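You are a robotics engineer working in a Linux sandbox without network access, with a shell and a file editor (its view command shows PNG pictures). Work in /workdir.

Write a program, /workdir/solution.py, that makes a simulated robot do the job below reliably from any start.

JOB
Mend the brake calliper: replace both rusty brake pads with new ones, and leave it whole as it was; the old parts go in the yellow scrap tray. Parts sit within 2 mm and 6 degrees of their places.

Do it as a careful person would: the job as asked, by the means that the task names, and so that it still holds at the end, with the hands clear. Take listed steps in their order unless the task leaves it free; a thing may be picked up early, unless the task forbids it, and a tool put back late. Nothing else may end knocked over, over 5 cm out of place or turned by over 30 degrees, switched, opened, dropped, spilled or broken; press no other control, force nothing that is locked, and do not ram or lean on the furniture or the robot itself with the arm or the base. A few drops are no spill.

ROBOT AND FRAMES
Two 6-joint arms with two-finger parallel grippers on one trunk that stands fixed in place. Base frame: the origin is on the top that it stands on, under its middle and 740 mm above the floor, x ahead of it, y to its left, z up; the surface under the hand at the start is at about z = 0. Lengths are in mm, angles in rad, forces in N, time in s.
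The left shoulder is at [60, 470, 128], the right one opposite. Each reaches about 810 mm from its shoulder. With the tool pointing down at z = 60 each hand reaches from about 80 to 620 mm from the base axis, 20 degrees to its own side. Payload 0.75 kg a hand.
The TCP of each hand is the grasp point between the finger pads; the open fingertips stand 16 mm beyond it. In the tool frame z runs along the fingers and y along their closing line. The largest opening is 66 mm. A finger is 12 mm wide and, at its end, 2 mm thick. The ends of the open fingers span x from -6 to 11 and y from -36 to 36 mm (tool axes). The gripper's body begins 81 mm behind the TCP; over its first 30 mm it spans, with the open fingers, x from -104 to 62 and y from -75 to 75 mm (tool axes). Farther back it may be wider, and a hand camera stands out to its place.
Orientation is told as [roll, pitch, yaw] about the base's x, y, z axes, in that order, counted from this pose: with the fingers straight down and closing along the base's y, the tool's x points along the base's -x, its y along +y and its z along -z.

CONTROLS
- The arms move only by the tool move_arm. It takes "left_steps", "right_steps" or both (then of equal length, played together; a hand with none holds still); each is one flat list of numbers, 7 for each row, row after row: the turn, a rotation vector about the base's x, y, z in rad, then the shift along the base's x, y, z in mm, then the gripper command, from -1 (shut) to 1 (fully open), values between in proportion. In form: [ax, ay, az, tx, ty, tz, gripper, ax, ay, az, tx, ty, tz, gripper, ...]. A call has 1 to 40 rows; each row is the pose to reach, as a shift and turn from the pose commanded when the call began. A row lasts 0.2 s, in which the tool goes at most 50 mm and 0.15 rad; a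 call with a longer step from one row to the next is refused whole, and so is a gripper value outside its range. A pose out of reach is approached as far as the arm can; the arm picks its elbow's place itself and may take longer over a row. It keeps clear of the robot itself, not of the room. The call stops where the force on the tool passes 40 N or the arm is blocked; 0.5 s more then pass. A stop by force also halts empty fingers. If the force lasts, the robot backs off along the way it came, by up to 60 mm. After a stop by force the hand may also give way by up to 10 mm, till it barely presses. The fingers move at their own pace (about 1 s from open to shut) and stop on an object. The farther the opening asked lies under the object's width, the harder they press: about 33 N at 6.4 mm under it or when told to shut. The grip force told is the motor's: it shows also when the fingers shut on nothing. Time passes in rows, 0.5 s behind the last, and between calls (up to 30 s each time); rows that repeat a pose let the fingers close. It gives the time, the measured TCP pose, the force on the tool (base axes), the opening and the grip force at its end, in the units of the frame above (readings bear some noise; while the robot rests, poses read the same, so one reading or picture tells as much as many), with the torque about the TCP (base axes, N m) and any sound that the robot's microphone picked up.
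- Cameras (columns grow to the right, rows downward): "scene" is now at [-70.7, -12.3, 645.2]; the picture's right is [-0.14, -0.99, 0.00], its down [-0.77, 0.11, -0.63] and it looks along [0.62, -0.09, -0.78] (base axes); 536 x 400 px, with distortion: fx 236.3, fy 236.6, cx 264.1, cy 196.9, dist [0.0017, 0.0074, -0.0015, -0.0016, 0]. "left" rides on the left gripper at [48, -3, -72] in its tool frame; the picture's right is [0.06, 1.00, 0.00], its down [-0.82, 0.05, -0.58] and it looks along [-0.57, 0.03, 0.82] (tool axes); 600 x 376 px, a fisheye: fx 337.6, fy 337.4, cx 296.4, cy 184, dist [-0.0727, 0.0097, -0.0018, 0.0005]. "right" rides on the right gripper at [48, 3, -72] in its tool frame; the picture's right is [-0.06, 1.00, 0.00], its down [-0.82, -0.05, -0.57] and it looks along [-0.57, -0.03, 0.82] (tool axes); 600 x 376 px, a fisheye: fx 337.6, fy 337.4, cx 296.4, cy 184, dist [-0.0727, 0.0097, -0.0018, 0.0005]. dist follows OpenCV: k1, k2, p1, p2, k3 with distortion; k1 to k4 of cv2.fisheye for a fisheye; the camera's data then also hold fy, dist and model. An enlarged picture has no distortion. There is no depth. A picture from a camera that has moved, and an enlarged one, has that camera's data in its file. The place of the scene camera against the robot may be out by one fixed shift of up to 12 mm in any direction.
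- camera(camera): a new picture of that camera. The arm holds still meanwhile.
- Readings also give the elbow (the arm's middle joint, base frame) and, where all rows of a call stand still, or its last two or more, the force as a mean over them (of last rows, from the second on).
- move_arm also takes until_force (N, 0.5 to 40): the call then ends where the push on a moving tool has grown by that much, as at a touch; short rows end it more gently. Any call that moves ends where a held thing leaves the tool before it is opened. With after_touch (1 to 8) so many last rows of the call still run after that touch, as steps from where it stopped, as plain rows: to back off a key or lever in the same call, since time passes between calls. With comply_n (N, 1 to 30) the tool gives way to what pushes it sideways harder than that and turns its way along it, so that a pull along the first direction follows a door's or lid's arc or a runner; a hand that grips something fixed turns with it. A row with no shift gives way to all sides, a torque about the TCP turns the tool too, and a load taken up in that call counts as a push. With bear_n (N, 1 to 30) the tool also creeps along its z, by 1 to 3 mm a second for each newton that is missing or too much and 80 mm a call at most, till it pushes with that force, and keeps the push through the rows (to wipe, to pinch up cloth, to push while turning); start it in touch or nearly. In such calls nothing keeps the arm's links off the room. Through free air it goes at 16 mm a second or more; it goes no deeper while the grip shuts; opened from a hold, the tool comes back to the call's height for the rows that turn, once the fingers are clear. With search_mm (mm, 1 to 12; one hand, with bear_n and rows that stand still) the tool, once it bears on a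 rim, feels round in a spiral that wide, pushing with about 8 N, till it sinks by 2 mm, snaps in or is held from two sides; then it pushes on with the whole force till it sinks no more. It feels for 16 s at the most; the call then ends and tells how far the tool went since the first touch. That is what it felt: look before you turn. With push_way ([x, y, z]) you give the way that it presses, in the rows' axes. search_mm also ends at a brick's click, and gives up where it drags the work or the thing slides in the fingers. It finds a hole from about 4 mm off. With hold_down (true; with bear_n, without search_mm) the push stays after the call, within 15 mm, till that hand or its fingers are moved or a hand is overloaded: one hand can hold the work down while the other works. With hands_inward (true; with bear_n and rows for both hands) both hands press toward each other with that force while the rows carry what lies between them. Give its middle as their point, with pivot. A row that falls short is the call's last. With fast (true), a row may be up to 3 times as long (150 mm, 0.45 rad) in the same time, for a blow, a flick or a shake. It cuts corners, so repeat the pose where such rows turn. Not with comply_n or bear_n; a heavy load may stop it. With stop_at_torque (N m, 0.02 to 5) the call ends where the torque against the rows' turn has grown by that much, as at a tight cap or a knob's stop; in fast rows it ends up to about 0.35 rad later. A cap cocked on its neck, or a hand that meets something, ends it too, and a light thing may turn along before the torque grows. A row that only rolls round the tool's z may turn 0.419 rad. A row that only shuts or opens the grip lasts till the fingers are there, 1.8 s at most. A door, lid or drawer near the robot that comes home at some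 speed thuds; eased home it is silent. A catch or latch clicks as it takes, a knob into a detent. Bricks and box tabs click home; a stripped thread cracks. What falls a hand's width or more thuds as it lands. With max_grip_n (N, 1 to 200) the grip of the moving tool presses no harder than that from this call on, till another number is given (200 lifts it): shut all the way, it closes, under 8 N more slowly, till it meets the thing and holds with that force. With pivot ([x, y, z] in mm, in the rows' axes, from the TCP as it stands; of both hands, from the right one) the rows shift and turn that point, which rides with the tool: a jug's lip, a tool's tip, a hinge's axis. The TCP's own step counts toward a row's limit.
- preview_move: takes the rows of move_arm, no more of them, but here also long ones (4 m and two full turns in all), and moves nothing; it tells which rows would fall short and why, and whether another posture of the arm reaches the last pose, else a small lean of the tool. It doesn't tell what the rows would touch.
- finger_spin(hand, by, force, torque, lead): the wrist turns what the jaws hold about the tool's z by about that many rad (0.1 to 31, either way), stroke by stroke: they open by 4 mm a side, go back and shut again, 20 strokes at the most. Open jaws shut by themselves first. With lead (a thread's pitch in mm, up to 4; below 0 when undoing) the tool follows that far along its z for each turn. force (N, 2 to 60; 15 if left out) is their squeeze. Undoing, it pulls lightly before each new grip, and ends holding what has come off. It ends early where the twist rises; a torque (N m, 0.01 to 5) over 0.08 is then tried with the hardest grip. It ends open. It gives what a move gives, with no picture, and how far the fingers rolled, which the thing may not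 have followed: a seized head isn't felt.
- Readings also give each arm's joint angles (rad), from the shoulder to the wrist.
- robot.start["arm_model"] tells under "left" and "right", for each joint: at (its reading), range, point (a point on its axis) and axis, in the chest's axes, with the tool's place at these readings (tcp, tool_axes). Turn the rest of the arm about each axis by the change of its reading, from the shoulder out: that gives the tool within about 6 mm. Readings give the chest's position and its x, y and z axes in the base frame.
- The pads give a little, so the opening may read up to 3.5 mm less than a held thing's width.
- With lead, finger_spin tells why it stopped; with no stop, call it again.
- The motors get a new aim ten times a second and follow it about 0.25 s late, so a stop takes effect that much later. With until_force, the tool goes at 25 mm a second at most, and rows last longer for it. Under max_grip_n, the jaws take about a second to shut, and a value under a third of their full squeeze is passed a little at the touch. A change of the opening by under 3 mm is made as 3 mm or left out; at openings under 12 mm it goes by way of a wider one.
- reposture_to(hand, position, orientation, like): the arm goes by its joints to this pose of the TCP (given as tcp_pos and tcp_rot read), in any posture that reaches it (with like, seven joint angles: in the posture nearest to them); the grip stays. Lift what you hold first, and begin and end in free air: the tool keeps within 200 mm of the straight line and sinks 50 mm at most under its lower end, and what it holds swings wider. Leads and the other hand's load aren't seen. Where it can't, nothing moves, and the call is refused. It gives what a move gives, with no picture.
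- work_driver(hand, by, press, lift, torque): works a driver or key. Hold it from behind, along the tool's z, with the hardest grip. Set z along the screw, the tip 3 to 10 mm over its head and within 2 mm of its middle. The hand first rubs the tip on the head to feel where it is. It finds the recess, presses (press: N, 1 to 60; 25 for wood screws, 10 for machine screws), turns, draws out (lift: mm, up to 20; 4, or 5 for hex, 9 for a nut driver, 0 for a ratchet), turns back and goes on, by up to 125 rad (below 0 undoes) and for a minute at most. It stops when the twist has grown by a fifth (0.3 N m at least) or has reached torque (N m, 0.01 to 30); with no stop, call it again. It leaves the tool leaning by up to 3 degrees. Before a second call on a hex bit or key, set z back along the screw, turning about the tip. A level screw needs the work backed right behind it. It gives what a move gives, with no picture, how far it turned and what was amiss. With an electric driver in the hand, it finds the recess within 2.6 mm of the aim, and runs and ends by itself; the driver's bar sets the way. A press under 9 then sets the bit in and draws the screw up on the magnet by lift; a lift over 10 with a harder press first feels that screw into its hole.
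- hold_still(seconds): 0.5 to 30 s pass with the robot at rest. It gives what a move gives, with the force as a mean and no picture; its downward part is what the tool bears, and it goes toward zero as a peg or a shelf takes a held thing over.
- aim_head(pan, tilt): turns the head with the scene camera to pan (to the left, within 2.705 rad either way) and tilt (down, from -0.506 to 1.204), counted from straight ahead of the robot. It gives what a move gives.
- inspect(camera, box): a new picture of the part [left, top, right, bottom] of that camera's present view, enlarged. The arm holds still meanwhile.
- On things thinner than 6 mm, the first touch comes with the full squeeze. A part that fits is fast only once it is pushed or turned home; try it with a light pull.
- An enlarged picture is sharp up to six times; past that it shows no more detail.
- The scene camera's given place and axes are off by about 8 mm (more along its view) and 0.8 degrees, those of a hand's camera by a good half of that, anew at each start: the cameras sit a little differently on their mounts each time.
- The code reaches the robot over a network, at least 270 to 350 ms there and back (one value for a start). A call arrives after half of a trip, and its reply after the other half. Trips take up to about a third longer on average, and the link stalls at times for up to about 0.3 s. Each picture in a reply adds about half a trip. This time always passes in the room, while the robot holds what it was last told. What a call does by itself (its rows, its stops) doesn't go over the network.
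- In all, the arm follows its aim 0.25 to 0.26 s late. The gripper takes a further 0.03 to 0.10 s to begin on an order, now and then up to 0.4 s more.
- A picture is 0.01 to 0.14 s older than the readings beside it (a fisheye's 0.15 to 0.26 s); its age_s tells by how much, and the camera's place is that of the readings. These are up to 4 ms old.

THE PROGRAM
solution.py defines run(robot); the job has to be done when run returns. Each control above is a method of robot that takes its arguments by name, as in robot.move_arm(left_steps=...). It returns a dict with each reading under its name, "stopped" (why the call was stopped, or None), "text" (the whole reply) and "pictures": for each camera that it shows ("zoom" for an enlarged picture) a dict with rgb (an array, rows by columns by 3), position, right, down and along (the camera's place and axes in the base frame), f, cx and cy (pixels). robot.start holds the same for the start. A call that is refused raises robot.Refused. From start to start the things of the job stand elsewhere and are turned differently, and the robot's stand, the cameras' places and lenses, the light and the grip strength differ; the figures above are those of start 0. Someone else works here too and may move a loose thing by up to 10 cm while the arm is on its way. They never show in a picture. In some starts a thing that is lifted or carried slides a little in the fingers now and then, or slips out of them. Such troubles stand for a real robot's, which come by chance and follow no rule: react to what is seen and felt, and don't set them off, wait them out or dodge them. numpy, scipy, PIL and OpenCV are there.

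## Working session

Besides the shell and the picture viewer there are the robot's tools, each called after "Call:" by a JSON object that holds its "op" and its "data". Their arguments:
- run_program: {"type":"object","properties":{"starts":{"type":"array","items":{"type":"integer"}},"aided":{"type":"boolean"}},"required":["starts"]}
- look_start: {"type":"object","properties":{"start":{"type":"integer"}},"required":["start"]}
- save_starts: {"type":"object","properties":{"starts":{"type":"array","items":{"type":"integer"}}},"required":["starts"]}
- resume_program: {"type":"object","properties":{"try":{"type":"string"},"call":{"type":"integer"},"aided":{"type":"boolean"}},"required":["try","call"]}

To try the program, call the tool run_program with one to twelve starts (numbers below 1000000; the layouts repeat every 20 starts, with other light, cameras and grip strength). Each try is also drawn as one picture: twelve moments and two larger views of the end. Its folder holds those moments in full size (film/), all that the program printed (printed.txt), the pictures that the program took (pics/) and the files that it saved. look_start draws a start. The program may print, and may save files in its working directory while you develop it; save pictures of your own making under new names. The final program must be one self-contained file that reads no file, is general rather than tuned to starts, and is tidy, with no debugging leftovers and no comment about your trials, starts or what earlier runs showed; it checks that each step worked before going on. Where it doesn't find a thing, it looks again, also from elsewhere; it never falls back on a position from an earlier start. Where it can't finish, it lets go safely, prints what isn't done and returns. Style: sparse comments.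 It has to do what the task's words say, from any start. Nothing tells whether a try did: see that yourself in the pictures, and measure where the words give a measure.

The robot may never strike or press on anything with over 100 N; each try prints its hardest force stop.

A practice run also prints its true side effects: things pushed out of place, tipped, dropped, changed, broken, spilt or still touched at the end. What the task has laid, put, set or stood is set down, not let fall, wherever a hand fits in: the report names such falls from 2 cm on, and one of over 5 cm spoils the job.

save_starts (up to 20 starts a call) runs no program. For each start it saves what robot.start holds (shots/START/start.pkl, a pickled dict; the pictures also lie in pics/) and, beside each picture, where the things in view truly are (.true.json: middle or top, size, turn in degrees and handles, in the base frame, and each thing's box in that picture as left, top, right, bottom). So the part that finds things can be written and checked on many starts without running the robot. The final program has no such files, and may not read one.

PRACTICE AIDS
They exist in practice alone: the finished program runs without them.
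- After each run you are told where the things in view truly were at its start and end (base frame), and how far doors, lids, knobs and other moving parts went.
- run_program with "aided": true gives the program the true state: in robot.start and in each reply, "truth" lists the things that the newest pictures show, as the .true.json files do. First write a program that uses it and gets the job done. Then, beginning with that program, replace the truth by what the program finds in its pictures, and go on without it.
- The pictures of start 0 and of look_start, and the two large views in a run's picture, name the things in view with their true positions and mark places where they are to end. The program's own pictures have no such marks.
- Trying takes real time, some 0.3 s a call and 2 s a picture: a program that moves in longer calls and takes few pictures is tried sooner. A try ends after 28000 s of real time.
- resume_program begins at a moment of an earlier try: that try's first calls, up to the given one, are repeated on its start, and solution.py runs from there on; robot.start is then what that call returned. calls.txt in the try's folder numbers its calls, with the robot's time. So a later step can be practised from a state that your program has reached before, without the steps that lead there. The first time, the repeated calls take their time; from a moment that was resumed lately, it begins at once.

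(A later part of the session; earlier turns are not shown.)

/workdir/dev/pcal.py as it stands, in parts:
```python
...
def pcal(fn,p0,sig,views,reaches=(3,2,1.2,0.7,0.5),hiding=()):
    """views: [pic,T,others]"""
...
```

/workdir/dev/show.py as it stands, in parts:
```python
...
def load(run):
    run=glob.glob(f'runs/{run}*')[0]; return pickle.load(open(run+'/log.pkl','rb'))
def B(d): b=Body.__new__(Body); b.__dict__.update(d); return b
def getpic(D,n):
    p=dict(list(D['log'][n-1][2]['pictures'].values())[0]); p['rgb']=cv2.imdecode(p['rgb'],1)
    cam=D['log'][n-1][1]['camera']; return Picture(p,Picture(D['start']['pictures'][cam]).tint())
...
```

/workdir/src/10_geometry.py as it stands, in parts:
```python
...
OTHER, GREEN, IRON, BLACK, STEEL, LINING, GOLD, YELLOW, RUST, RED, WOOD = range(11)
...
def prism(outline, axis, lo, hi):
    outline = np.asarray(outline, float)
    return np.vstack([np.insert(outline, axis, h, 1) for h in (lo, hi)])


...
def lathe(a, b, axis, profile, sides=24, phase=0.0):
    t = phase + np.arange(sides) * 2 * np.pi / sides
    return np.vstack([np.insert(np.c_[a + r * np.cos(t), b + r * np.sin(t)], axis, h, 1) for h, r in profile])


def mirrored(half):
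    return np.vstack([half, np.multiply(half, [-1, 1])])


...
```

```bash
cd /workdir && ls runs && cat runs/009*/printed.txt | cut -c1-190 | head -220
```

```text
002_start3
003_start0
004_start0
005_start0
006_start0
007_start0
007_start1
007_start5
008_start0
009_start0
 2 calibrate True 0.83 [ 3.3 -3.3  5.1] [-0.   0.1  0.1]
 4 calibrate True 0.71 [ 1.8 -6.   8. ] [-0.   0.   0.6]
 6 spot scrap tray True [231.5 149.4   0. ] [0. 0. 0.] [0.64, 0.12, 0.63, 0.12]
 8 spot calliper True [251.6 -68.4  -0. ] [ 0.   0.  -0.6] [0.66, 0.11, 0.56, 0.11]
 10 spot pad stand True [ 249.2 -293.9   -0. ] [  0.    0.  169.9] [0.92, 0.09, 0.93, 0.08]
 12 spot pin rest True [ 180.4 -253.4   -0. ] [ 0.   0.  -1.6] [0.84, 0.23, 0.72, 0.25]
== pull_pin 12
 16 r calliper True 0.06 0.50 tip [  9.2 -43.  124. ] F [ 0.6  0.4 -2.7] w 26.0 lag [ -0.5 -10.   -6.5   2.    1.4  -0.8]
      pad pin True 0.81 at [  0.1 -23.5  81.8] [-0.9  0.2  0.2]
 19 r calliper True 0.67 tip [ -1.2 -29.9 127.7] F [4.1 6.9 0.3] w 26.0 lag [  0.3 -10.    6.5  -2.   -2.8   5.5]
      pad pin True 0.81 at [ -0.1 -23.8  82.1] [-1.8  0.5  0.1]
 25 r calliper True 0.64 tip [ -0.  -32.5  97.9] F [-3.1 -5.  -1.8] w 26.0 lag [-2.  -2.1 -4.1 -2.  -0.5  5.5]
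      pad pin True 0.79 at [ -0.1 -23.5  81.4] [-3.1  0.1 -0.2]
 32 r calliper True 0.65 tip [  0.5 -32.2  76.6] F [ 1.3 -1.1 -3.4] w 26.0 lag [  4.5 -10.   -3.9   1.4  -1.7   1.6]
      pad pin True 0.85 at [  0.  -23.5  81.3] [-2.   0.3 -0.2]
 35 r calliper True 0.69 tip [  0.6 -31.2  76.7] F [ 2.5  1.4 -0.6] w 11.0 lag [  4.5 -10.   -3.9   1.4  -1.7   1.6]
      pad pin True 0.80 at [  0.3 -22.2  80.9] [0.7 0.1 0.3] in hand [-0.3  9.6  2.5] [-9.5  0.2  0.3]
 38 r calliper True 0.65 tip [ -0.5 -57.6  78. ] F [ 4.2 10.9 -0.5] w 10.8 lag [-6.2 -8.1  6.3 -8.9  9.1 -3. ]
      pad pin True 0.89 at [ -0.6 -47.6  80.9] [ 0.6 -0.1 -0.4] in hand [-0.1 10.3  0.9] [-10.7  -0.1  -0.3]
   SOUND 40 pop
 41 r calliper True 0.68 tip [ -0.8 -90.8  78.9] F [ 3.   6.7 -0.3] w 10.8 lag [-3.6 -3.5  6.4 -9.  -5.2  5.1]
      pad pin True 0.75 at [ -0.8 -82.7  82.8] [-1.8 -0.3 -0.6] in hand [-0.1  8.7  2.3] [-12.4  -0.3  -0.6]
== lay_pin 42
 44 r pin rest True 0.28 0.77 tip [ 14.4 -18.7  80.2] F [-0.3  1.   2.6] w 10.8 lag [-3.1 10.   6.5 -1.3 -3.  -5.5]
      pad pin True 0.65 at [ 14.4 -11.1  84.4] [ 0.6  6.  -1.5] in hand [-0.5  8.3  2.3] [-12.5   0.2  -0.5]
 47 r pin rest True 0.68 tip [  1.5 -18.4  72.2] F [ 5.   2.6 -0.5] w 10.8 lag [ 4.5 -5.4  2.9 -2.   3.   2.9]
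      pad pin True 0.74 at [ 1.4 -9.6 75.4] [ 1.4  4.3 -0.2] in hand [-0.4  9.3  1. ] [-12.   -0.9  -0.1]
 50 r pin rest True 0.70 tip [ -1.2 -21.7  25.4] F [-1.2  1.6  3.6] w 10.8 lag [-4.5 10.   4.3  2.  -1.6 -5.5]
      pad pin True 0.65 at [ -1.1 -12.1  27.6] [0.1 6.2 0.1] in hand [-0.1  9.9  0.1] [-11.9  -0.3  -0.2]
 54 r pin rest True 0.64 tip [ -0.6 -22.2  14.1] F [-1.2 -1.5  0.2] w 10.8 lag [ 4.4  6.3 -6.5 -2.   0.5 -2.3]
      pad pin True 0.63 at [ -0.4 -13.   17.2] [-0.   5.7 -0. ] in hand [-0.1  9.6  1.1] [-12.1  -0.3  -0.2]
 58 r pin rest True 0.66 tip [ -2.  -21.9  43.9] F [ 0.1  0.1 -4.4] w 23.8 lag [ 4.5 -6.5 -6.5 -2.   2.2  5.5]
      pad pin True 0.73 at [  2.5 -13.4  16.9] [ 0.9 29.8  0.6]
== take_out 60
 62 l calliper True 0.19 0.53 tip [ -7.7  10.6 125.2] F [0.2 0.5 2.4] w 33.0 lag [ 3.9 -3.2 -6.   2.  -3.   1.1]
      rusty pad True 0.74 at [-0.1 10.3 39.7] [  0.8  -1.6 179.7]
 69 l calliper True 0.56 0.56 tip [-0.   8.3 97.8] F [  5.6 -14.6   2. ] w 33.0 lag [ 4.  -2.2 -6.5  1.9  3.  -5.5]
      rusty pad True 0.75 at [-0.2 10.3 39.8] [  0.8  -1.8 179.8]
 74 l calliper True 0.48 0.48 tip [-0.1  7.3 77. ] F [-4.9 12.5 -1.2] w 33.0 lag [-2.9  6.5  0.1 -2.  -1.6  5.5]
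      rusty pad True 0.72 at [-0.2 10.5 39.8] [  0.7  -2.3 179.6]
 76 l calliper True 0.46 0.47 tip [-0.3  7.2 77.2] F [-4.9  8.8 -0.5] w 19.6 lag [-2.9  6.5  0.1 -2.  -1.6  5.5]
      rusty pad True 0.68 at [-0.6 10.6 40.1] [  0.8  -2.1 179.7] in hand [  0.2  -9.7 -35.9] [-11.2  -0.3  -0.2]
 78 l calliper True 0.49 0.50 tip [ 0.2  6.8 90.6] F [-3.1  8.8 -3.4] w 19.6 lag [ -3.  -13.9  12.7   1.8 -15.    3.1]
      rusty pad True 0.54 at [ 0.3 10.1 53.2] [  0.4  -2.9 179.7] in hand [ -0.2  -9.5 -36.3] [-11.5  -0.2  -0.1]
 80 l calliper True 0.48 0.48 tip [  0.4   6.3 106.8] F [-1.2  4.6 -5.1] w 19.6 lag [ -4.2 -18.3   7.    5.3  -5.1   0.1]
      rusty pad True 0.55 at [ 0.1  9.7 69. ] [  0.4  -3.7 179.8] in hand [  0.2  -9.7 -36.6] [-12.   -0.2  -0.1]
 82 l calliper True 0.55 0.55 tip [  0.8   4.8 141.9] F [-5.8 15.1 -4.9] w 19.6 lag [-4.4 -6.9 17.   2.8 -5.5  2.9]
      rusty pad True 0.79 at [  0.6   7.7 104.6] [  0.2  -2.5 179.9] in hand [  0.2  -9.5 -36.2] [-11.8  -0.1   0.1]
== scrap 82
 84 l scrap tray True 0.19 0.52 tip [ 11.   -9.  126.3] F [-1.  -1.2  1.9] w 19.6 lag [-4.5 10.   6.5  1.5 -3.  -5.5]
      rusty pad True 0.55 at [11.2 -7.7 87.9] [   0.8   -2.1 -179.6] in hand [  0.3  -9.9 -37.1] [-11.6  -0.2  -0. ]
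 86 l scrap tray True 0.47 0.46 tip [  0.4 -12.7 111.2] F [ 1.3 -0.3  1.1] w 19.6 lag [ 4.5 10.   3.7 -2.   0.1  4.7]
      rusty pad False 0.40 at [  0.2 -10.4  72.8] [  -0.1   -0.  -179.9] in hand [  0.3  -9.9 -37.1] [-11.6  -0.2  -0. ]
 88 l scrap tray True 0.44 0.45 tip [ -0.2 -35.   59.3] F [-2.7  8.1 -1.3] w 19.6 lag [ 4.5 10.  -6.5 -2.   3.   5.5]
      rusty pad True 0.63 at [-0.1 -9.5 31.9] [  -0.4   61.  -169.2] in hand [ -0.1  -9.8 -36.1] [-11.8  -0.3   0. ]
 97 l scrap tray True 0.50 0.51 tip [ -2.  -30.8  78.7] F [-0.8 -0.1 -3.9] w 33.7 lag [ 4.3 -5.1 -6.5 -2.   3.  -5.5]
== take_out 97
 99 l calliper True 0.13 0.58 tip [ -1.5  -9.1 117.1] F [  5.4 -16.6   4.2] w 33.7 lag [ -4.5 -10.    6.5   2.    3.   -5.5]
      rusty pad True 0.63 at [ -0.1 -10.8  40.3] [-1.9  0.2  0.2]
 101 l calliper True 0.64 tip [ -1.8  -8.5 125.3] F [ 2.2 -7.8 -1.7] w 33.7 lag [ -4.5 -10.    6.5   2.   -3.   -2. ]
      rusty pad True 0.68 at [ -0.2 -10.8  40.7] [-2.   0.2  0.2]
 107 l calliper True 0.59 0.59 tip [ 1.6 -6.6 98.6] F [-4.1 11.3 -1.4] w 33.7 lag [ 4.5  9.8 -6.5  2.   3.   5.5]
      rusty pad True 0.68 at [ -0.1 -10.7  40. ] [-1.5  0.2  0.1]
 109 l calliper True 0.56 0.56 tip [ 0.4 -8.4 76.7] F [ 0.7 -2.1  3.4] w 33.7 lag [ 3.  10.   4.1  2.   2.5 -4.6]
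      rusty pad True 0.56 at [ -0.1 -10.6  39.9] [-1.2  0.1 -0.1]
 111 l calliper True 0.57 0.57 tip [-0.3 -7.7 76.4] F [-1.   3.1  1.2] w 19.6 lag [ 3.  10.   4.1  2.   2.5 -4.6]
      rusty pad True 0.53 at [ -0.  -10.6  39.8] [-1.2  0.1 -0.1] in hand [ -0.2  -3.6 -36.5] [   0.5  -13.8 -179.4]
 113 l calliper True 0.54 0.54 tip [ 0.1 -8.4 86.7] F [-2.2  9.5 -4.8] w 19.6 lag [ 3.6 -9.8  3.5  0.9 -4.5  3. ]
      rusty pad False 0.41 at [  0.3 -11.2  50.2] [-1.1  0.2 -0.2] in hand [ -0.2  -3.6 -36.5] [   0.5  -13.8 -179.4]
 115 l calliper True 0.51 0.53 tip [ -0.   -8.9 108. ] F [-3.2  8.1 -4.7] w 19.6 lag [  4.3 -13.8   5.2  -1.2  -2.5   6.1]
      rusty pad False 0.43 at [  0.3 -11.9  71.5] [-1.3  0.1 -0.1] in hand [ -0.2  -3.6 -36.5] [   0.5  -13.8 -179.4]
 117 l calliper True 0.61 tip [  0.3  -9.8 136.2] F [-5.9 15.9 -6.3] w 19.6 lag [ 4.2 -8.1 19.2 -1.5 -9.9 -2.3]
      rusty pad True 0.50 at [  0.3 -12.8  99.9] [-1.3  0.2  0.4] in hand [  0.1  -3.3 -36.3] [   0.5  -13.3 -179.3]
== scrap 117
 120 l scrap tray True 0.60 0.40 tip [ -0.3  54.9 110.3] F [ 0.3 -0.8  2.8] w 19.6 lag [-2.9  8.9  6.5 -2.  -3.   5.5]
      rusty pad False 0.35 at [-0.4 52.7 73.8] [-0.1  0.2 -0.7] in hand [  0.1  -3.3 -36.3] [   0.5  -13.3 -179.3]
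 122 l scrap tray True 0.51 0.54 tip [ 0.7 31.1 61.3] F [-2.9  7.  -0.4] w 19.6 lag [ 4.5  9.2 -6.5 -2.   3.   5.5]
      rusty pad False 0.44 at [ 0.6 53.  32.2] [40.4  0.5 -0.7] in hand [  0.1  -3.3 -36.3] [   0.5  -13.3 -179.3]
 127 l scrap tray True 0.45 0.46 tip [ 0.3 32.1 97. ] F [ 0.2  1.2 -3.7] w 33.7 lag [  2.7 -10.   -1.7  -2.   -2.8  -5.5]
== fit_pad 128
 130 r pad stand True 0.03 0.82 tip [12.5 27.8 93.3] F [0.3 0.4 3.5] w 31.9 lag [ 3.9  9.1  6.5  2.  -3.  -5.5]
      new pad True 0.78 at [ 0.  29.4  6.4] [ -0.   -5.1 179.9]
 132 r pad stand True 0.83 tip [ 0.9 25.5 93.8] F [5.4 3.1 0. ] w 31.9 lag [  4.5 -10.    6.5   2.   -3.    5.1]
      new pad True 0.79 at [-0.  29.4  6.4] [   0.     4.9 -179.9]
 134 r pad stand True 0.85 tip [-0.9 25.5 65.6] F [0.7 0.  2.5] w 31.9 lag [ 4.5 10.   3.6 -2.  -1.7 -3.3]
      new pad True 0.81 at [ 0.1 29.4  6.2] [   0.1    4.9 -179.9]
 139 r pad stand True 0.82 tip [-0.6 25.3 42.2] F [-0.4  0.9 -4.8] w 31.9 lag [ -4.5 -10.   -6.5   2.    0.1  -3.3]
      new pad True 0.77 at [ 0.1 29.1  6.4] [   0.1    4.6 -179.9]
 146 r pad stand True 0.83 tip [ 0.3 24.8 43. ] F [ 1.1  0.3 -4.8] w 31.9 lag [  4.5 -10.   -5.3   2.   -3.   -5.5]
      new pad True 0.78 at [ 0.2 29.2  6.2] [  -0.     4.6 -179.9]
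 148 r pad stand True 0.99 tip [ 0.6 26.7 43.6] F [ 0.6  1.6 -0.1] w 19.6 lag [  4.5 -10.   -5.3   2.   -3.   -5.5]
      new pad True 0.73 at [ 0.1 29.5  6.5] [  -0.1    5.  -179.9] in hand [ -0.4  -3.8 -37. ] [   0.1  -11.  -178.7]
 150 r pad stand True 0.89 tip [ 0.1 25.7 72.7] F [ 1.  -0.2 -5.1] w 19.6 lag [  3.6 -10.   -6.5   2.   -0.2   3.6]
      new pad True 0.75 at [-0.2 28.1 35.6] [  -0.4    4.1 -179.7] in hand [ -0.1  -4.  -36.9] [  -0.2  -11.3 -178.6]
 158 r calliper True 0.69 tip [  1.7   6.5 137.8] F [ 0.4 -0.1  1.8] w 19.6 lag [-4.5 10.   5.3  2.  -0.6 -5.5]
      new pad True 0.74 at [  1.7   7.6 100.7] [ -0.4  -0.  179.5] in hand [ -0.2  -3.5 -36.9] [   0.   -11.2 -178.7]
 164 r calliper True 0.66 tip [ -0.5   9.8 107.5] F [-0.9 -1.6 -4.7] w 19.6 lag [-4.5 -9.1 -3.2  2.  -3.   5.5]
      new pad True 0.71 at [-0.6 10.5 70.4] [  -0.    -0.5 -179.8] in hand [ -0.1  -3.8 -36.9] [  -0.1  -11.3 -178.7]
   STOPPED 176 move_arm stopped in row 1 (right hand): the force on the tool passed its limit at 40 N (the readings are from after the stop); the commanded pose is now the measured one
 177 r calliper True 0.57 0.57 tip [-0.1 10.8 94.2] F [1.5 2.3 3.3] w 19.4 lag [0. 0. 0. 0. 0. 0.]
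      new pad False 0.10 at [-0.  11.8 57.1] [   0.4    0.2 -179.8] in hand [ -0.1  -3.8 -36.9] [  -0.1  -11.3 -178.7]
 187 r calliper True 0.59 0.58 tip [ 0.  10.9 94. ] F [-1.   2.  20.7] w 19.6 lag [-4.5 10.   6.5  2.  -0.8 -5.5]
      new pad False 0.15 at [ 0.1 12.  56.9] [ -0.3  -0.5 179.8] in hand [ -0.1  -3.8 -36.9] [  -0.1  -11.3 -178.7]
 196 r calliper True 0.55 0.55 tip [ 0.4 10.7 93.9] F [-0.1  2.5 35.4] w 19.4 lag [-4.5 10.   6.5 -1.2 -3.  -0. ]
      new pad False 0.22 at [ 0.4 11.6 56.9] [ -0.2  -0.2 179.8] in hand [ -0.1  -3.8 -36.9] [  -0.1  -11.3 -178.7]
 202 r calliper True 0.56 0.55 tip [ 0.6  9.9 93.8] F [-4.4 -7.8 31.9] w 19.6 lag [ 4.5 10.   1.8 -1.2  1.5 -3.6]
      new pad False 0.11 at [ 0.6 10.8 56.7] [ -0.2  -0.1 179.9] in hand [ -0.1  -3.8 -36.9] [  -0.1  -11.3 -178.7]
   STOPPED 204 move_arm stopped in row 1 (right hand): the force on the tool passed its limit at 40 N (the readings are from after the stop); the commanded pose is now the measured one
 205 r calliper True 0.56 0.56 tip [ 0.5  9.5 94. ] F [1.9 1.4 3.8] w 19.4 lag [0. 0. 0. 0. 0. 0.]
      new pad False 0.11 at [ 0.7 10.3 56.9] [ -0.5   0.1 180. ] in hand [ -0.1  -3.8 -36.9] [  -0.1  -11.3 -178.7]
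 207 r calliper True 0.60 tip [ 0.6 13.3 94.3] F [-1.7 -3.5 26.6] w 19.6 lag [ -1.7  40.3  26.5  -3.4 -22.6  -2. ]
      new pad False 0.29 at [ 0.9 15.3 57.2] [   0.8    2.7 -179.8] in hand [ -0.1  -3.8 -36.9] [  -0.1  -11.3 -178.7]
 210 r calliper True 0.50 0.50 tip [  1.1  13.5 120.2] F [ 0.2  0.1 -4.1] w 30.6 lag [ -0.8 -10.   -3.7  -2.   -2.1   5.5]
      new pad False 0.00 at [ 0.9 15.3 57.2] [   0.8    2.7 -179.8]
== fit_pad 210
 213 r pad stand True 0.89 tip [  1.9 -24.4  92.4] F [-0.3 -1.2  2.2] w 30.6 lag [ 4.5  8.8  1.7 -2.   3.   5.5]
      new pad True 0.97 at [  0.1 -29.2   6.1] [-3.  -0.1 -0. ]
 215 r pad stand True 0.84 tip [  0.2 -25.6  65.6] F [ 0.1 -0.4  3.5] w 30.6 lag [ 4.5  9.   6.5 -0.7 -3.  -2.3]
      new pad True 0.90 at [  0.1 -29.2   6.1] [-3.  -0.1 -0.1]
 218 r pad stand True 0.81 tip [ -0.  -24.9  42.6] F [ 3.6  1.7 -1.7] w 30.6 lag [ 0.8 -5.9 -2.8  0.3  3.   5.5]
      new pad True 0.93 at [  0.2 -29.2   6. ] [-3.1 -0.1 -0.1]
 220 r pad stand True 0.71 tip [ -0.3 -25.3  42.6] F [ 0.1 -2.6 -1. ] w 19.6 lag [ 0.8 -5.9 -2.8  0.3  3.   5.5]
      new pad True 0.84 at [ -0.7 -29.5   6.1] [-3.1 -0.1 -0.1] in hand [ -0.4 -10.5 -35.2] [-13.1   0.   -0.3]
 222 r pad stand True 0.91 tip [ -1.4 -25.1  71.9] F [ 1.4 -0.9 -5.7] w 19.6 lag [ -0.1 -10.   -6.5  -2.    3.    5.5]
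      new pad True 0.87 at [ -1.5 -29.7  35. ] [-3.2  0.   0.2] in hand [ -0.2 -11.  -35.5] [-13.3   0.1  -0.4]
 226 r calliper True 0.62 tip [  0.   -7.2 134.2] F [-1.4  0.3 -5.2] w 19.6 lag [ -4.5 -10.   -5.5  -0.4  -3.   -3.4]
      new pad True 0.72 at [-0.4 -9.8 97.3] [-0.4  0.3  0. ] in hand [ -0.3 -10.7 -35.3] [-13.4   0.1  -0.4]
 234 r calliper True 0.57 0.58 tip [ -0.4  -9.1 106.5] F [ 1.   1.9 -2.6] w 19.6 lag [ 2.6 -2.7 -3.7 -2.   3.   4.7]
      new pad True 0.52 at [ -0.3 -12.   69.3] [-0.7  0.2  0.5] in hand [ -0.  -11.4 -35.5] [-14.    0.3  -0.1]
 237 r calliper True 0.55 0.54 tip [ -0.2  -8.5 106.9] F [ 4.7  8.1 -0.2] w 19.6 lag [ 2.6 -7.7  2.2  1.7  1.7 -5.5]
      new pad True 0.54 at [ -0.5 -10.4  69.8] [ 0.2  0.  -0.4] in hand [ -0.5 -10.9 -35.5] [-14.    0.3  -0.1]
 240 r calliper True 0.59 0.62 tip [ 0.2 -8.6 92.2] F [-0.1 -1.8  0.8] w 19.6 lag [ 1.2 10.   1.3 -2.   1.5  5.5]
      new pad True 0.60 at [ -0.  -11.   54.5] [0.6 0.1 0.1] in hand [ -0.4 -11.6 -36. ] [-13.6   0.3  -0.1]
 242 r calliper True 0.58 0.58 tip [ 0.2 -8.2 76.5] F [-1.  -2.8  4.2] w 19.6 lag [ 5.7 11.6  7.4 -4.1 -6.   7.4]
      new pad True 0.57 at [ -0.2 -11.   40.2] [ 0.6  0.1 -0. ] in hand [ -0.5 -11.3 -34.6] [-13.1   0.4  -0.2]
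 245 r calliper True 0.57 0.57 tip [  0.6  -9.7 102.8] F [ 0.1  0.2 -5.3] w 29.7 lag [  4.5 -10.   -6.5  -2.   -2.4   5.5]
      new pad True 0.59 at [ -0.1 -11.   40. ] [-2.3  0.1  0. ]
== fit_pin 245
 248 r pin rest True 0.66 tip [  2.3 -22.5  62.3] F [-0.7  1.3  3.1] w 23.5 lag [ 3.5 10.   3.4 -2.  -0.5  3.7]
      pad pin True 0.76 at [  2.4 -13.   16.6] [ 0.7 29.9  0.6]
 251 r pin rest True 0.67 tip [  1.7 -24.1  33.8] F [0.7 1.  2.7] w 23.5 lag [ 4.5 10.   2.5 -2.  -1.6  5.5]
      pad pin True 0.69 at [  2.4 -12.9  17.2] [ 0.3 29.8  0.4]
 256 r pin rest True 0.65 tip [  1.4 -24.   12. ] F [-3.9 -6.2  8.4] w 23.1 lag [ 4.  10.  -6.5 -2.  -2.   5.5]
      pad pin True 0.72 at [  2.5 -13.8  17.1] [ 0.7 29.8  0.8]
 259 r pin rest True 0.66 tip [  4.5 -23.7  11.9] F [-2.1 -4.3  4.8] w 12.3 lag [ 4.  10.  -6.5 -2.  -2.   5.5]
      pad pin True 0.62 at [  4.4 -12.9  16.8] [ 1.2 30.3 -0.1] in hand [ 0.  11.4  2.8] [-8.8 30.4 -3.2]
 262 r pin rest True 0.74 tip [  3.6 -26.5  31.9] F [ 1.  -1.8 -6.4] w 12.3 lag [ 3.9 -6.5 -6.5  1.9 -3.   2.2]
      pad pin True 0.55 at [  3.4 -14.4  35.8] [ 1.3 31.6 -0.1] in hand [-0.1 12.6  1.7] [-8.3 31.6 -3.1]
 268 r calliper True 0.54 0.55 tip [  0.6 -92.9  75.1] F [ 1.   1.6 -3.7] w 12.3 lag [  4.5 -10.   -6.    2.    2.3   5.5]
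      pad pin True 0.68 at [ -1.4 -81.5  79.1] [-0.5 -1.8  0.7] in hand [ 0.8 12.   2.7] [-8.5 29.7 -3.1]
 271 r calliper True 0.59 0.60 tip [  1.3 -93.   76.4] F [-0.8  0.7 -5. ] w 12.3 lag [-4.5 -8.3 -6.5  2.   3.  -5.5]
      pad pin True 0.69 at [ -1.  -81.5  80.1] [0.  0.1 0.5] in hand [ 0.1 12.1  2.5] [-8.6 30.  -3. ]
 282 r calliper True 0.65 tip [  2.3 -84.5  77.6] F [-2.1 -5.  -0.8] w 12.3 lag [-1.9  9.7 -4.1 -2.  -2.4  5.5]
      pad pin True 0.54 at [ -0.1 -72.7  80.9] [0.  0.1 0.4] in hand [-0.3 12.3  2.1] [-8.5 29.9 -2.7]
 292 r calliper True 0.63 tip [  1.9 -84.5  77.1] F [-1.4 -2.1 -0.5] w 12.3 lag [ 4.5  0.7 -5.1 -2.   0.3  2.6]
      pad pin True 0.55 at [ -0.3 -73.   80.3] [0.1 0.1 0.3] in hand [-0.3 11.9  2.1] [-8.4 29.9 -2.5]
 296 r calliper True 0.63 tip [  2.1 -85.3  78. ] F [-1.1 -3.4 -1.4] w 12.3 lag [ 4.5  1.5 -5.  -0.3 -3.  -4.5]
      pad pin True 0.62 at [  0.2 -73.9  81.3] [-0.3  0.2 -0.4] in hand [-0.  11.8  2. ] [-8.7 30.  -2.7]
 299 r calliper True 0.70 tip [  2.9 -74.   76.4] F [-0.4 -6.  -0.9] w 12.3 lag [ 7.9  5.6 -4.6 -4.9 -1.7  5.9]
      pad pin True 0.62 at [  0.6 -62.6  79.8] [-0.5  0.3 -0.5] in hand [-0.3 11.9  2.4] [-9.1 30.1 -2.9]
 302 r calliper True 0.68 tip [  2.7 -63.8  75.8] F [ 0.2 -5.5 -0.2] w 12.3 lag [ 6.2  5.3 -5.5 -2.8  0.4  3.5]
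      pad pin True 0.52 at [  0.4 -51.9  79.2] [0.4 0.7 0.1] in hand [-0.2 12.5  2.1] [-8.6 30.7 -2.8]
 305 r calliper True 0.64 tip [  3.6 -59.3  74.9] F [ -1.6 -11.6   1.3] w 12.3 lag [ 12.3  11.1 -16.7  -4.9   3.5   5.5]
      pad pin True 0.54 at [  1.4 -47.8  78.4] [0.2 0.9 0.1] in hand [-0.  12.   2.4] [-7.7 31.4 -2.4]
 308 r calliper True 0.72 tip [  4.8 -58.9  73. ] F [ -7.3 -24.6   5.3] w 12.3 lag [ 19.8  16.4 -28.  -13.7 -20.    8.2]
      pad pin True 0.54 at [  2.3 -47.9  77.4] [ 0.7  1.1 -0.1] in hand [-0.  11.4  4. ] [-4.8 32.1 -1.4]
 311 r calliper True 0.64 tip [  6.2 -45.4  71.3] F [ -2.  -13.4   0. ] w 11.0 lag [ 19.4  10.7 -26.5  -7.7  -8.4   3.9]
      pad pin False 0.19 at [  3.9 -34.2  75.2] [-1.3  0.4 -1.6] in hand [-0.  11.4  4. ] [-4.8 32.1 -1.4]
 314 r calliper True 0.62 tip [  7.2 -42.2  69.6] F [ -2.8 -19.9   0.6] w 10.1 lag [ 20.9   9.5 -30.2  -7.1 -26.6  -5.3]
      pad pin False 0.11 at [  4.9 -30.9  73.4] [-2.4  0.2 -1.9] in hand [-0.  11.4  4. ] [-4.8 32.1 -1.4]
 317 r calliper True 0.76 tip [  7.9 -34.5  68.5] F [ -5.  -25.7   1.4] w 9.0 lag [ 22.8   5.6 -27.1 -11.3 -30.9   2.9]
      pad pin False 0.24 at [  5.6 -23.2  72.2] [-3.   0.4 -1.8] in hand [-0.  11.4  4. ] [-4.8 32.1 -1.4]
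 322 r calliper True 0.67 tip [  5.5 -33.5 105.8] F [ 0.4  0.2 -5.6] w 26.2 lag [  1.8 -10.   -6.5  -2.    3.    1. ]
      pad pin False 0.29 at [  5.1 -23.3  72. ] [-3.   0.5 -1.8]
      new pad True 0.53 at [  0.1 -11.3  40. ] [-2.4 -0.7 -0.1]
      new pad False 0.02 at [ 0.9 15.3 57.2] [   0.8    2.7 -179.8]
calls 324 pictures 119
```

View /workdir/start0/pics/000_scene.png

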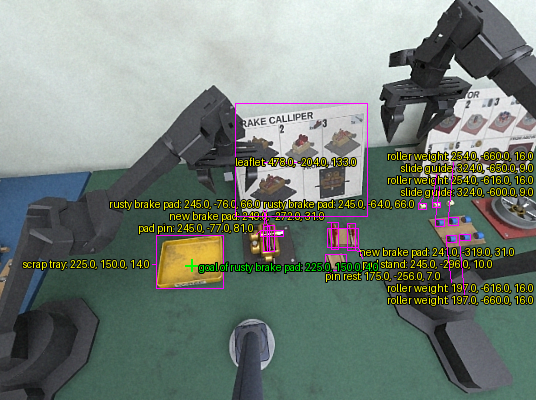

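```bash
cd /workdir && ls runs/002_start3 runs/002_start3/pics runs/003_start0/pics | head -80; cat dev/S.py dev/mont.py dev/t5.py
```

```text
runs/002_start3:
calls.txt
film
film.png
pics
printed.txt
solution.py

runs/002_start3/pics:
000_left.json
000_left.png
000_right.json
000_right.png
000_scene.json
000_scene.png
001_zoom.json
001_zoom.png
002_zoom.json
002_zoom.png
003_zoom.json
003_zoom.png
004_zoom.json
004_zoom.png
005_zoom.json
005_zoom.png
006_zoom.json
006_zoom.png
007_zoom.json
007_zoom.png
008_zoom.json
008_zoom.png

runs/003_start0/pics:
000_left.json
000_left.png
000_right.json
000_right.png
000_scene.json
000_scene.png
004_right.json
004_right.png
006_right.json
006_right.png
008_right.json
008_right.png
010_right.json
010_right.png
013_right.json
013_right.png
015_right.json
015_right.png
017_right.json
017_right.png
019_right.json
019_right.png
022_right.json
022_right.png
024_right.json
024_right.png
025_right.json
025_right.png
026_zoom.json
026_zoom.png
import glob,pickle,json,sys,time
for _f in sorted(glob.glob('/workdir/src/*.py')): exec(compile(open(_f).read(),_f,'exec'))
np.set_printoptions(linewidth=200,suppress=True,precision=2)
def loadpic(run,n,kind='zoom'):
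    j=json.load(open(f'runs/{run}/pics/{n:03d}_{kind}.json'))
    p={k:(np.array(v,float) if isinstance(v,list) else v) for k,v in j.items()}
    p['rgb']=cv2.imread(f'runs/{run}/pics/{n:03d}_{kind}.png')[...,::-1].copy()
    return p
def draw(pic,scene,scale=1,bodies=None,gamma=1):
    im=cv2.resize((255*(pic.rgb/255.)**gamma).astype(np.uint8),None,fx=scale,fy=scale,interpolation=cv2.INTER_CUBIC)
    for k,(b,T) in enumerate(scene):
        if bodies is not None and k not in bodies: continue
        P=outline(b,T,scene[:k]+scene[k+1:],2500)[0]
        for u,v in (pic.project(apply(T,P))+0.5)*scale-0.5:
            if 0<=u<im.shape[1]-1 and 0<=v<im.shape[0]-1: im[int(round(v)),int(round(u))]=[(0,255,255),(255,0,255),(255,255,0),(0,255,0)][k%4]
    return im
def tile(ims,cols,out='/tmp/m.png'):
    h=max(i.shape[0] for i in ims);w=max(i.shape[1] for i in ims)
    W=np.zeros((h*((len(ims)+cols-1)//cols),w*cols,3),np.uint8)
    for k,i in enumerate(ims): W[(k//cols)*h:(k//cols)*h+i.shape[0],(k%cols)*w:(k%cols)*w+i.shape[1]]=i
    cv2.imwrite(out,W[...,::-1])
def tcp(r,h): return frame(Rotation.from_euler('xyz',r[h+'_tcp_rot']).as_matrix()@np.diag([-1.,1,-1]),r[h+'_tcp_pos'])
import sys,glob
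from PIL import Image, ImageDraw
def mont(fs,cols=3,out='/tmp/m.png',scale=1.0):
    ims=[Image.open(f).convert('RGB') for f in fs]
    w=int(max(i.width for i in ims)*scale); h=int(max(i.height for i in ims)*scale)
    W=Image.new('RGB',(w*cols,h*((len(ims)+cols-1)//cols)))
    for k,(im,f) in enumerate(zip(ims,fs)):
        if scale!=1: im=im.resize((int(im.width*scale),int(im.height*scale)),Image.LANCZOS)
        ImageDraw.Draw(im).text((3,3),f.split('/')[-1],fill=(255,0,255))
        W.paste(im,((k%cols)*w,(k//cols)*h))
    W.save(out)
if __name__=='__main__':
    cols=int(sys.argv[1]); sc=float(sys.argv[2]); mont(sys.argv[3:],cols,scale=sc)
from show import *
import collections
N='OTHER GREEN IRON BLACK STEEL LINING GOLD YELLOW RUST RED WOOD'.split()
st=collections.defaultdict(list); col=collections.defaultdict(list)
for run in sys.argv[1:]:
  D=load(run)
  for f in D['fits'][::2]:
    if f[5][1]<0.45 or f[1] not in('track','measure'): continue
    pic=getpic(D,f[0]); b=B(f[2]);T=f[5][0];oth=[(B(o),U) for o,U in f[4]]
    e=outline(b,T,oth); ins=pic.inside(pic.project(apply(T,e[0])))
    P,tg,n,q,px=match_edges(pic,T,e,0.5); r=np.abs(np.sum((pic.project(apply(T,P))-tg)*n,1)); ok=(r<0.5*px)&(q>0.25)
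    main=N[b.solids[0][1]]+str(len(b.solids))
    for c,o,qq in zip(np.sort(e[3][ins],1),ok,q): st[(main,N[c[0]],N[c[1]])].append((o,qq>0.25))
    uv=np.random.rand(3000,2)*(pic.size-1); far,c,_=cast([(b,T)]+oth,pic.rays(uv)); own=far==cast([(b,T)],pic.rays(uv))[0]
    F=sample(pic.features,uv[None])[0]
    for k in np.unique(c[own]):
        if k: col[(main,N[k])].append(F[own&(c==k)])
for k,v in sorted(st.items()):
    if len(v)>250: print(k,len(v),np.mean(v,0))
np.set_printoptions(precision=2)
for k,v in sorted(col.items()):
    v=np.vstack(v); print(k,len(v),np.percentile(v,[10,50,90],axis=0).T.ravel())
```

```bash
cd /workdir && python3 dev/mont.py 4 0.6 runs/002_start3/pics/00[1-8]_zoom.png
```

```text
(no output)
```

View /tmp/m.png

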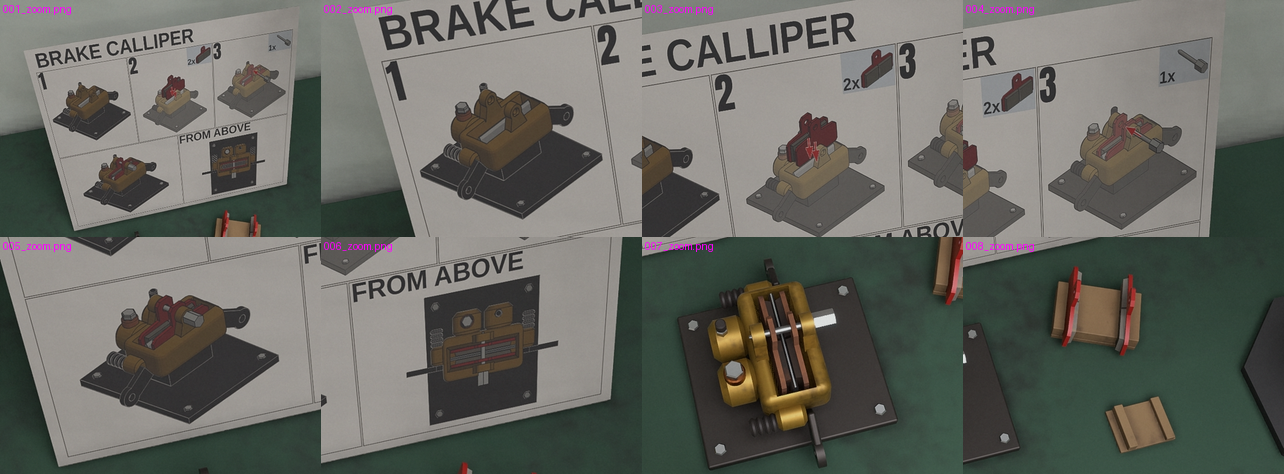

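```bash
cd /workdir && cat dev/pcal.py && python3 dev/show.py 009 3 0.75 82,82r,86,117,120,120r
```

```text
from S import *
from scipy.optimize import least_squares
def pcal(fn,p0,sig,views,reaches=(3,2,1.2,0.7,0.5),hiding=()):
    """views: [pic,T,others]"""
    names=list(p0); n=len(names); x=np.r_[[p0[k] for k in names],np.zeros(6*len(views))]; x0=x.copy()
    P_=lambda x:dict(zip(names,x[:n]))
    pose=lambda x,k:views[k][1]@nudge(np.eye(4),x[n+6*k:n+6*k+6])
    for reach in reaches:
        S=fn(P_(x)); B=Body(S,hiding); V=np.vstack([p for p,_ in S]); E=B.edges
        pairs=np.c_[norm(E[:,None,:3]-V,axis=2).argmin(1),norm(E[:,None,3:6]-V,axis=2).argmin(1)]
        A,Bv=V[pairs[:,0]],V[pairs[:,1]];obs=[]
        for k,(p,_,oth) in enumerate(views):
            T=pose(x,k);P,tg,nn,ql,px=match_edges(p,T,outline(B,T,oth),reach); g=ql>0.15; P,tg,nn=P[g],tg[g],nn[g]
            t=np.clip(np.einsum('pek,ek->pe',P[:,None]-A,Bv-A)/np.sum((Bv-A)**2,1),0,1)
            j=norm(A+t[...,None]*(Bv-A)-P[:,None],axis=2).argmin(1); obs.append((pairs[j],t[np.arange(len(P)),j],tg,nn))
        def res(x):
            V=np.vstack([p for p,_ in fn(P_(x))]);out=[]
            for k,(pr,t,tg,nn) in enumerate(obs):
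                out.append(np.sum((views[k][0].project(apply(pose(x,k),V[pr[:,0]]*(1-t[:,None])+V[pr[:,1]]*t[:,None]))-tg)*nn,1))
            return np.concatenate(out+[(x[:n]-x0[:n])/sig,x[n:]/np.tile([10,10,10,.1,.1,.1],len(views))])
        r=least_squares(res,x,loss='cauchy',f_scale=max(reach,0.7),x_scale='jac',max_nfev=15);x=r.x
    print({k:round(float(v),2) for k,v in P_(x).items()},np.median(np.abs(r.fun)).round(2),len(r.fun))
    return P_(x),[pose(x,k) for k in range(len(views))]
```

View /tmp/m.png

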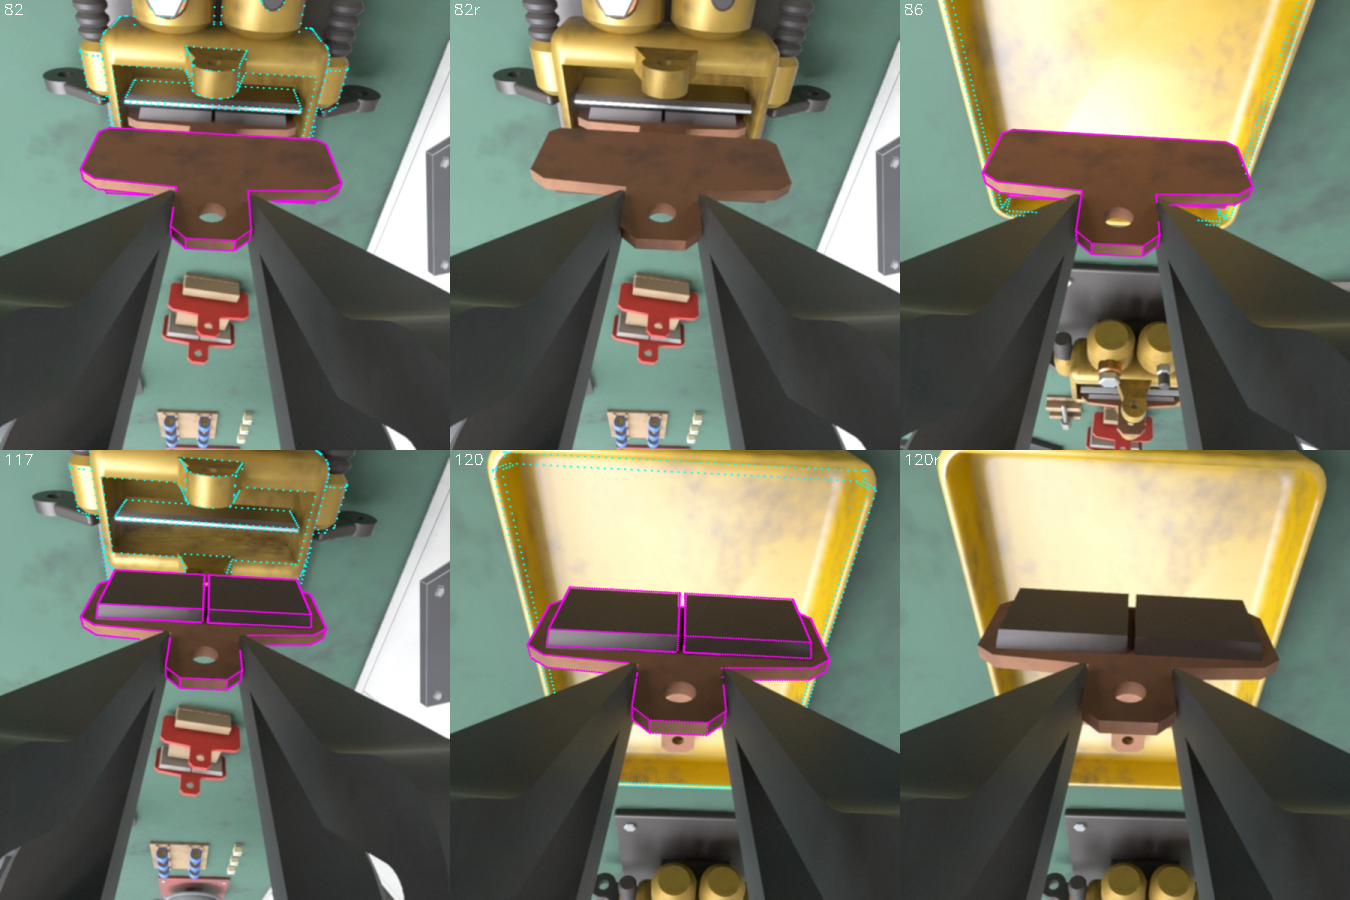

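```bash
cd /workdir && cat > dev/t6.py <<'E'
from show import *
from pcal import pcal
D=load('009')
def views(calls,col):
    out=[]
    for f in D['fits']:
        if f[0] in calls and f[1]=='measure' and B(f[2]).solids[0][1]==col:
            out.append([getpic(D,f[0]),f[5][0],[(B(o),U) for o,U in f[4]]])
    return out
def fn(col):
  def g(p):
    s=[(prism(mirrored([(p['a'],0),(38,p['b']),(38,p['c']),(p['d'],p['e']),(10,p['f'])]),1,0,p['t']),col),
       (prism(mirrored([(10,25),(10,p['g']),(p['h'],51)]),1,0,p['t']),col)]
    s+=[(prism([(k*p['gap'],p['t']),(k*p['x0'],p['t']),(k*p['x1'],p['T']),(k*p['gap'],p['T'])],2,p['z0'],p['z1']),LINING) for k in(-1,1)]
    return s
  return g
p0=dict(a=35,b=3,c=25,d=33,e=29,f=31,t=3.6,g=47,h=6,gap=.8,x0=33.3,x1=32,T=8.2,z0=1,z1=24.8)
hid=[(lathe(0, 41, 1, [(-0.02, 3.75), (3.62, 3.75)], 12), OTHER)]
pcal(fn(RUST),p0,2.0,views([62,69,82,84,88,99,107,117,120,122],RUST),(1.5,1.2,.8,.5),hid)
pcal(fn(RED),p0,2.0,views([130,134,148,150,158,164,213,218,222,226],RED),(1.5,1.2,.8,.5),hid)
E
time python3 dev/t6.py; python3 dev/t5.py 009
```

```text
{'a': 35.27, 'b': 2.97, 'c': 24.98, 'd': 33.15, 'e': 28.86, 'f': 30.88, 't': 3.66, 'g': 47.09, 'h': 6.08, 'gap': 0.81, 'x0': 33.42, 'x1': 31.6, 'T': 8.82, 'z0': 2.49, 'z1': 25.8} 0.21 6042
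{'a': 35.43, 'b': 2.93, 'c': 25.08, 'd': 33.2, 'e': 28.89, 'f': 30.83, 't': 3.61, 'g': 47.06, 'h': 6.11, 'gap': 0.87, 'x0': 33.37, 'x1': 31.61, 'T': 8.91, 'z0': 2.37, 'z1': 26.08} 0.23 7739
('IRON27', 'GOLD', 'GOLD') 3107 [0.56 0.65]
('IRON27', 'GOLD', 'RED') 454 [0.63 0.74]
('IRON27', 'IRON', 'GOLD') 2868 [0.59 0.65]
('IRON27', 'IRON', 'IRON') 627 [0.62 0.89]
('IRON27', 'IRON', 'STEEL') 486 [0.51 0.78]
('IRON27', 'OTHER', 'GOLD') 1332 [0.62 0.76]
('IRON27', 'OTHER', 'IRON') 1878 [0.76 0.9 ]
('IRON27', 'OTHER', 'STEEL') 775 [0.25 0.29]
('IRON27', 'STEEL', 'GOLD') 565 [0.26 0.35]
('IRON27', 'STEEL', 'STEEL') 740 [0.68 0.77]
('RED5', 'BLACK', 'RED') 486 [0.08 0.09]
('RED5', 'GOLD', 'RED') 266 [0.59 0.65]
('RED5', 'LINING', 'GOLD') 337 [0.96 0.98]
('RED5', 'LINING', 'LINING') 1342 [0.81 0.81]
('RED5', 'LINING', 'RED') 2937 [0.44 0.56]
('RED5', 'OTHER', 'LINING') 558 [0.82 0.83]
('RED5', 'OTHER', 'RED') 3228 [0.99 1.  ]
('RED5', 'RED', 'RED') 3193 [0.9  0.93]
('RED5', 'RED', 'WOOD') 703 [0.95 0.97]
('RUST5', 'GOLD', 'RUST') 972 [0.66 0.69]
('RUST5', 'LINING', 'LINING') 359 [0.91 0.91]
('RUST5', 'LINING', 'RUST') 975 [0.27 0.5 ]
('RUST5', 'OTHER', 'RUST') 312 [0.81 0.83]
('RUST5', 'RUST', 'RUST') 1515 [0.89 0.91]
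('STEEL2', 'STEEL', 'GOLD') 1170 [0.82 0.86]
('STEEL2', 'STEEL', 'STEEL') 537 [0.84 0.89]
('WOOD3', 'OTHER', 'WOOD') 2954 [0.81 0.95]
('WOOD3', 'WOOD', 'WOOD') 3393 [0.58 0.82]
('YELLOW5', 'OTHER', 'YELLOW') 952 [0.76 0.84]
('YELLOW5', 'YELLOW', 'YELLOW') 945 [0.27 0.44]
('IRON27', 'GOLD') 9767 [0.14 0.22 0.29 0.4  0.69 0.82 3.93 4.49 5.09]
('IRON27', 'IRON') 10728 [-0.09  0.04  0.06  0.    0.03  0.12  3.85  4.34  4.8 ]
('IRON27', 'STEEL') 1331 [-0.    0.07  0.27  0.01  0.09  0.71  3.68  4.41  5.56]
('RED5', 'LINING') 1395 [0.02 0.04 0.09 0.03 0.07 0.11 4.52 4.74 5.22]
('RED5', 'RED') 4187 [0.74 1.08 1.21 0.04 0.14 0.22 3.84 4.14 4.7 ]
('RUST5', 'LINING') 120 [ 0.02  0.09  0.19 -0.01  0.03  0.11  3.76  4.42  4.91]
('RUST5', 'RUST') 768 [0.32 0.37 0.42 0.22 0.32 0.37 3.79 4.13 4.59]
('STEEL2', 'STEEL') 2881 [-0.19 -0.02  0.05  0.03  0.06  0.16  3.87  4.69  5.38]
('WOOD3', 'WOOD') 5952 [0.15 0.18 0.21 0.21 0.25 0.32 4.2  4.87 5.19]
('YELLOW5', 'YELLOW') 4871 [0.01 0.17 0.32 0.19 0.57 1.63 4.34 5.2  5.5 ]
real	0m10.882s
user	0m18.451s
sys	0m0.284s
```

```bash
cd /workdir && python3 dev/show.py 009 3 0.75 150,158,164,234,41,282
```

```text
(no output)
```

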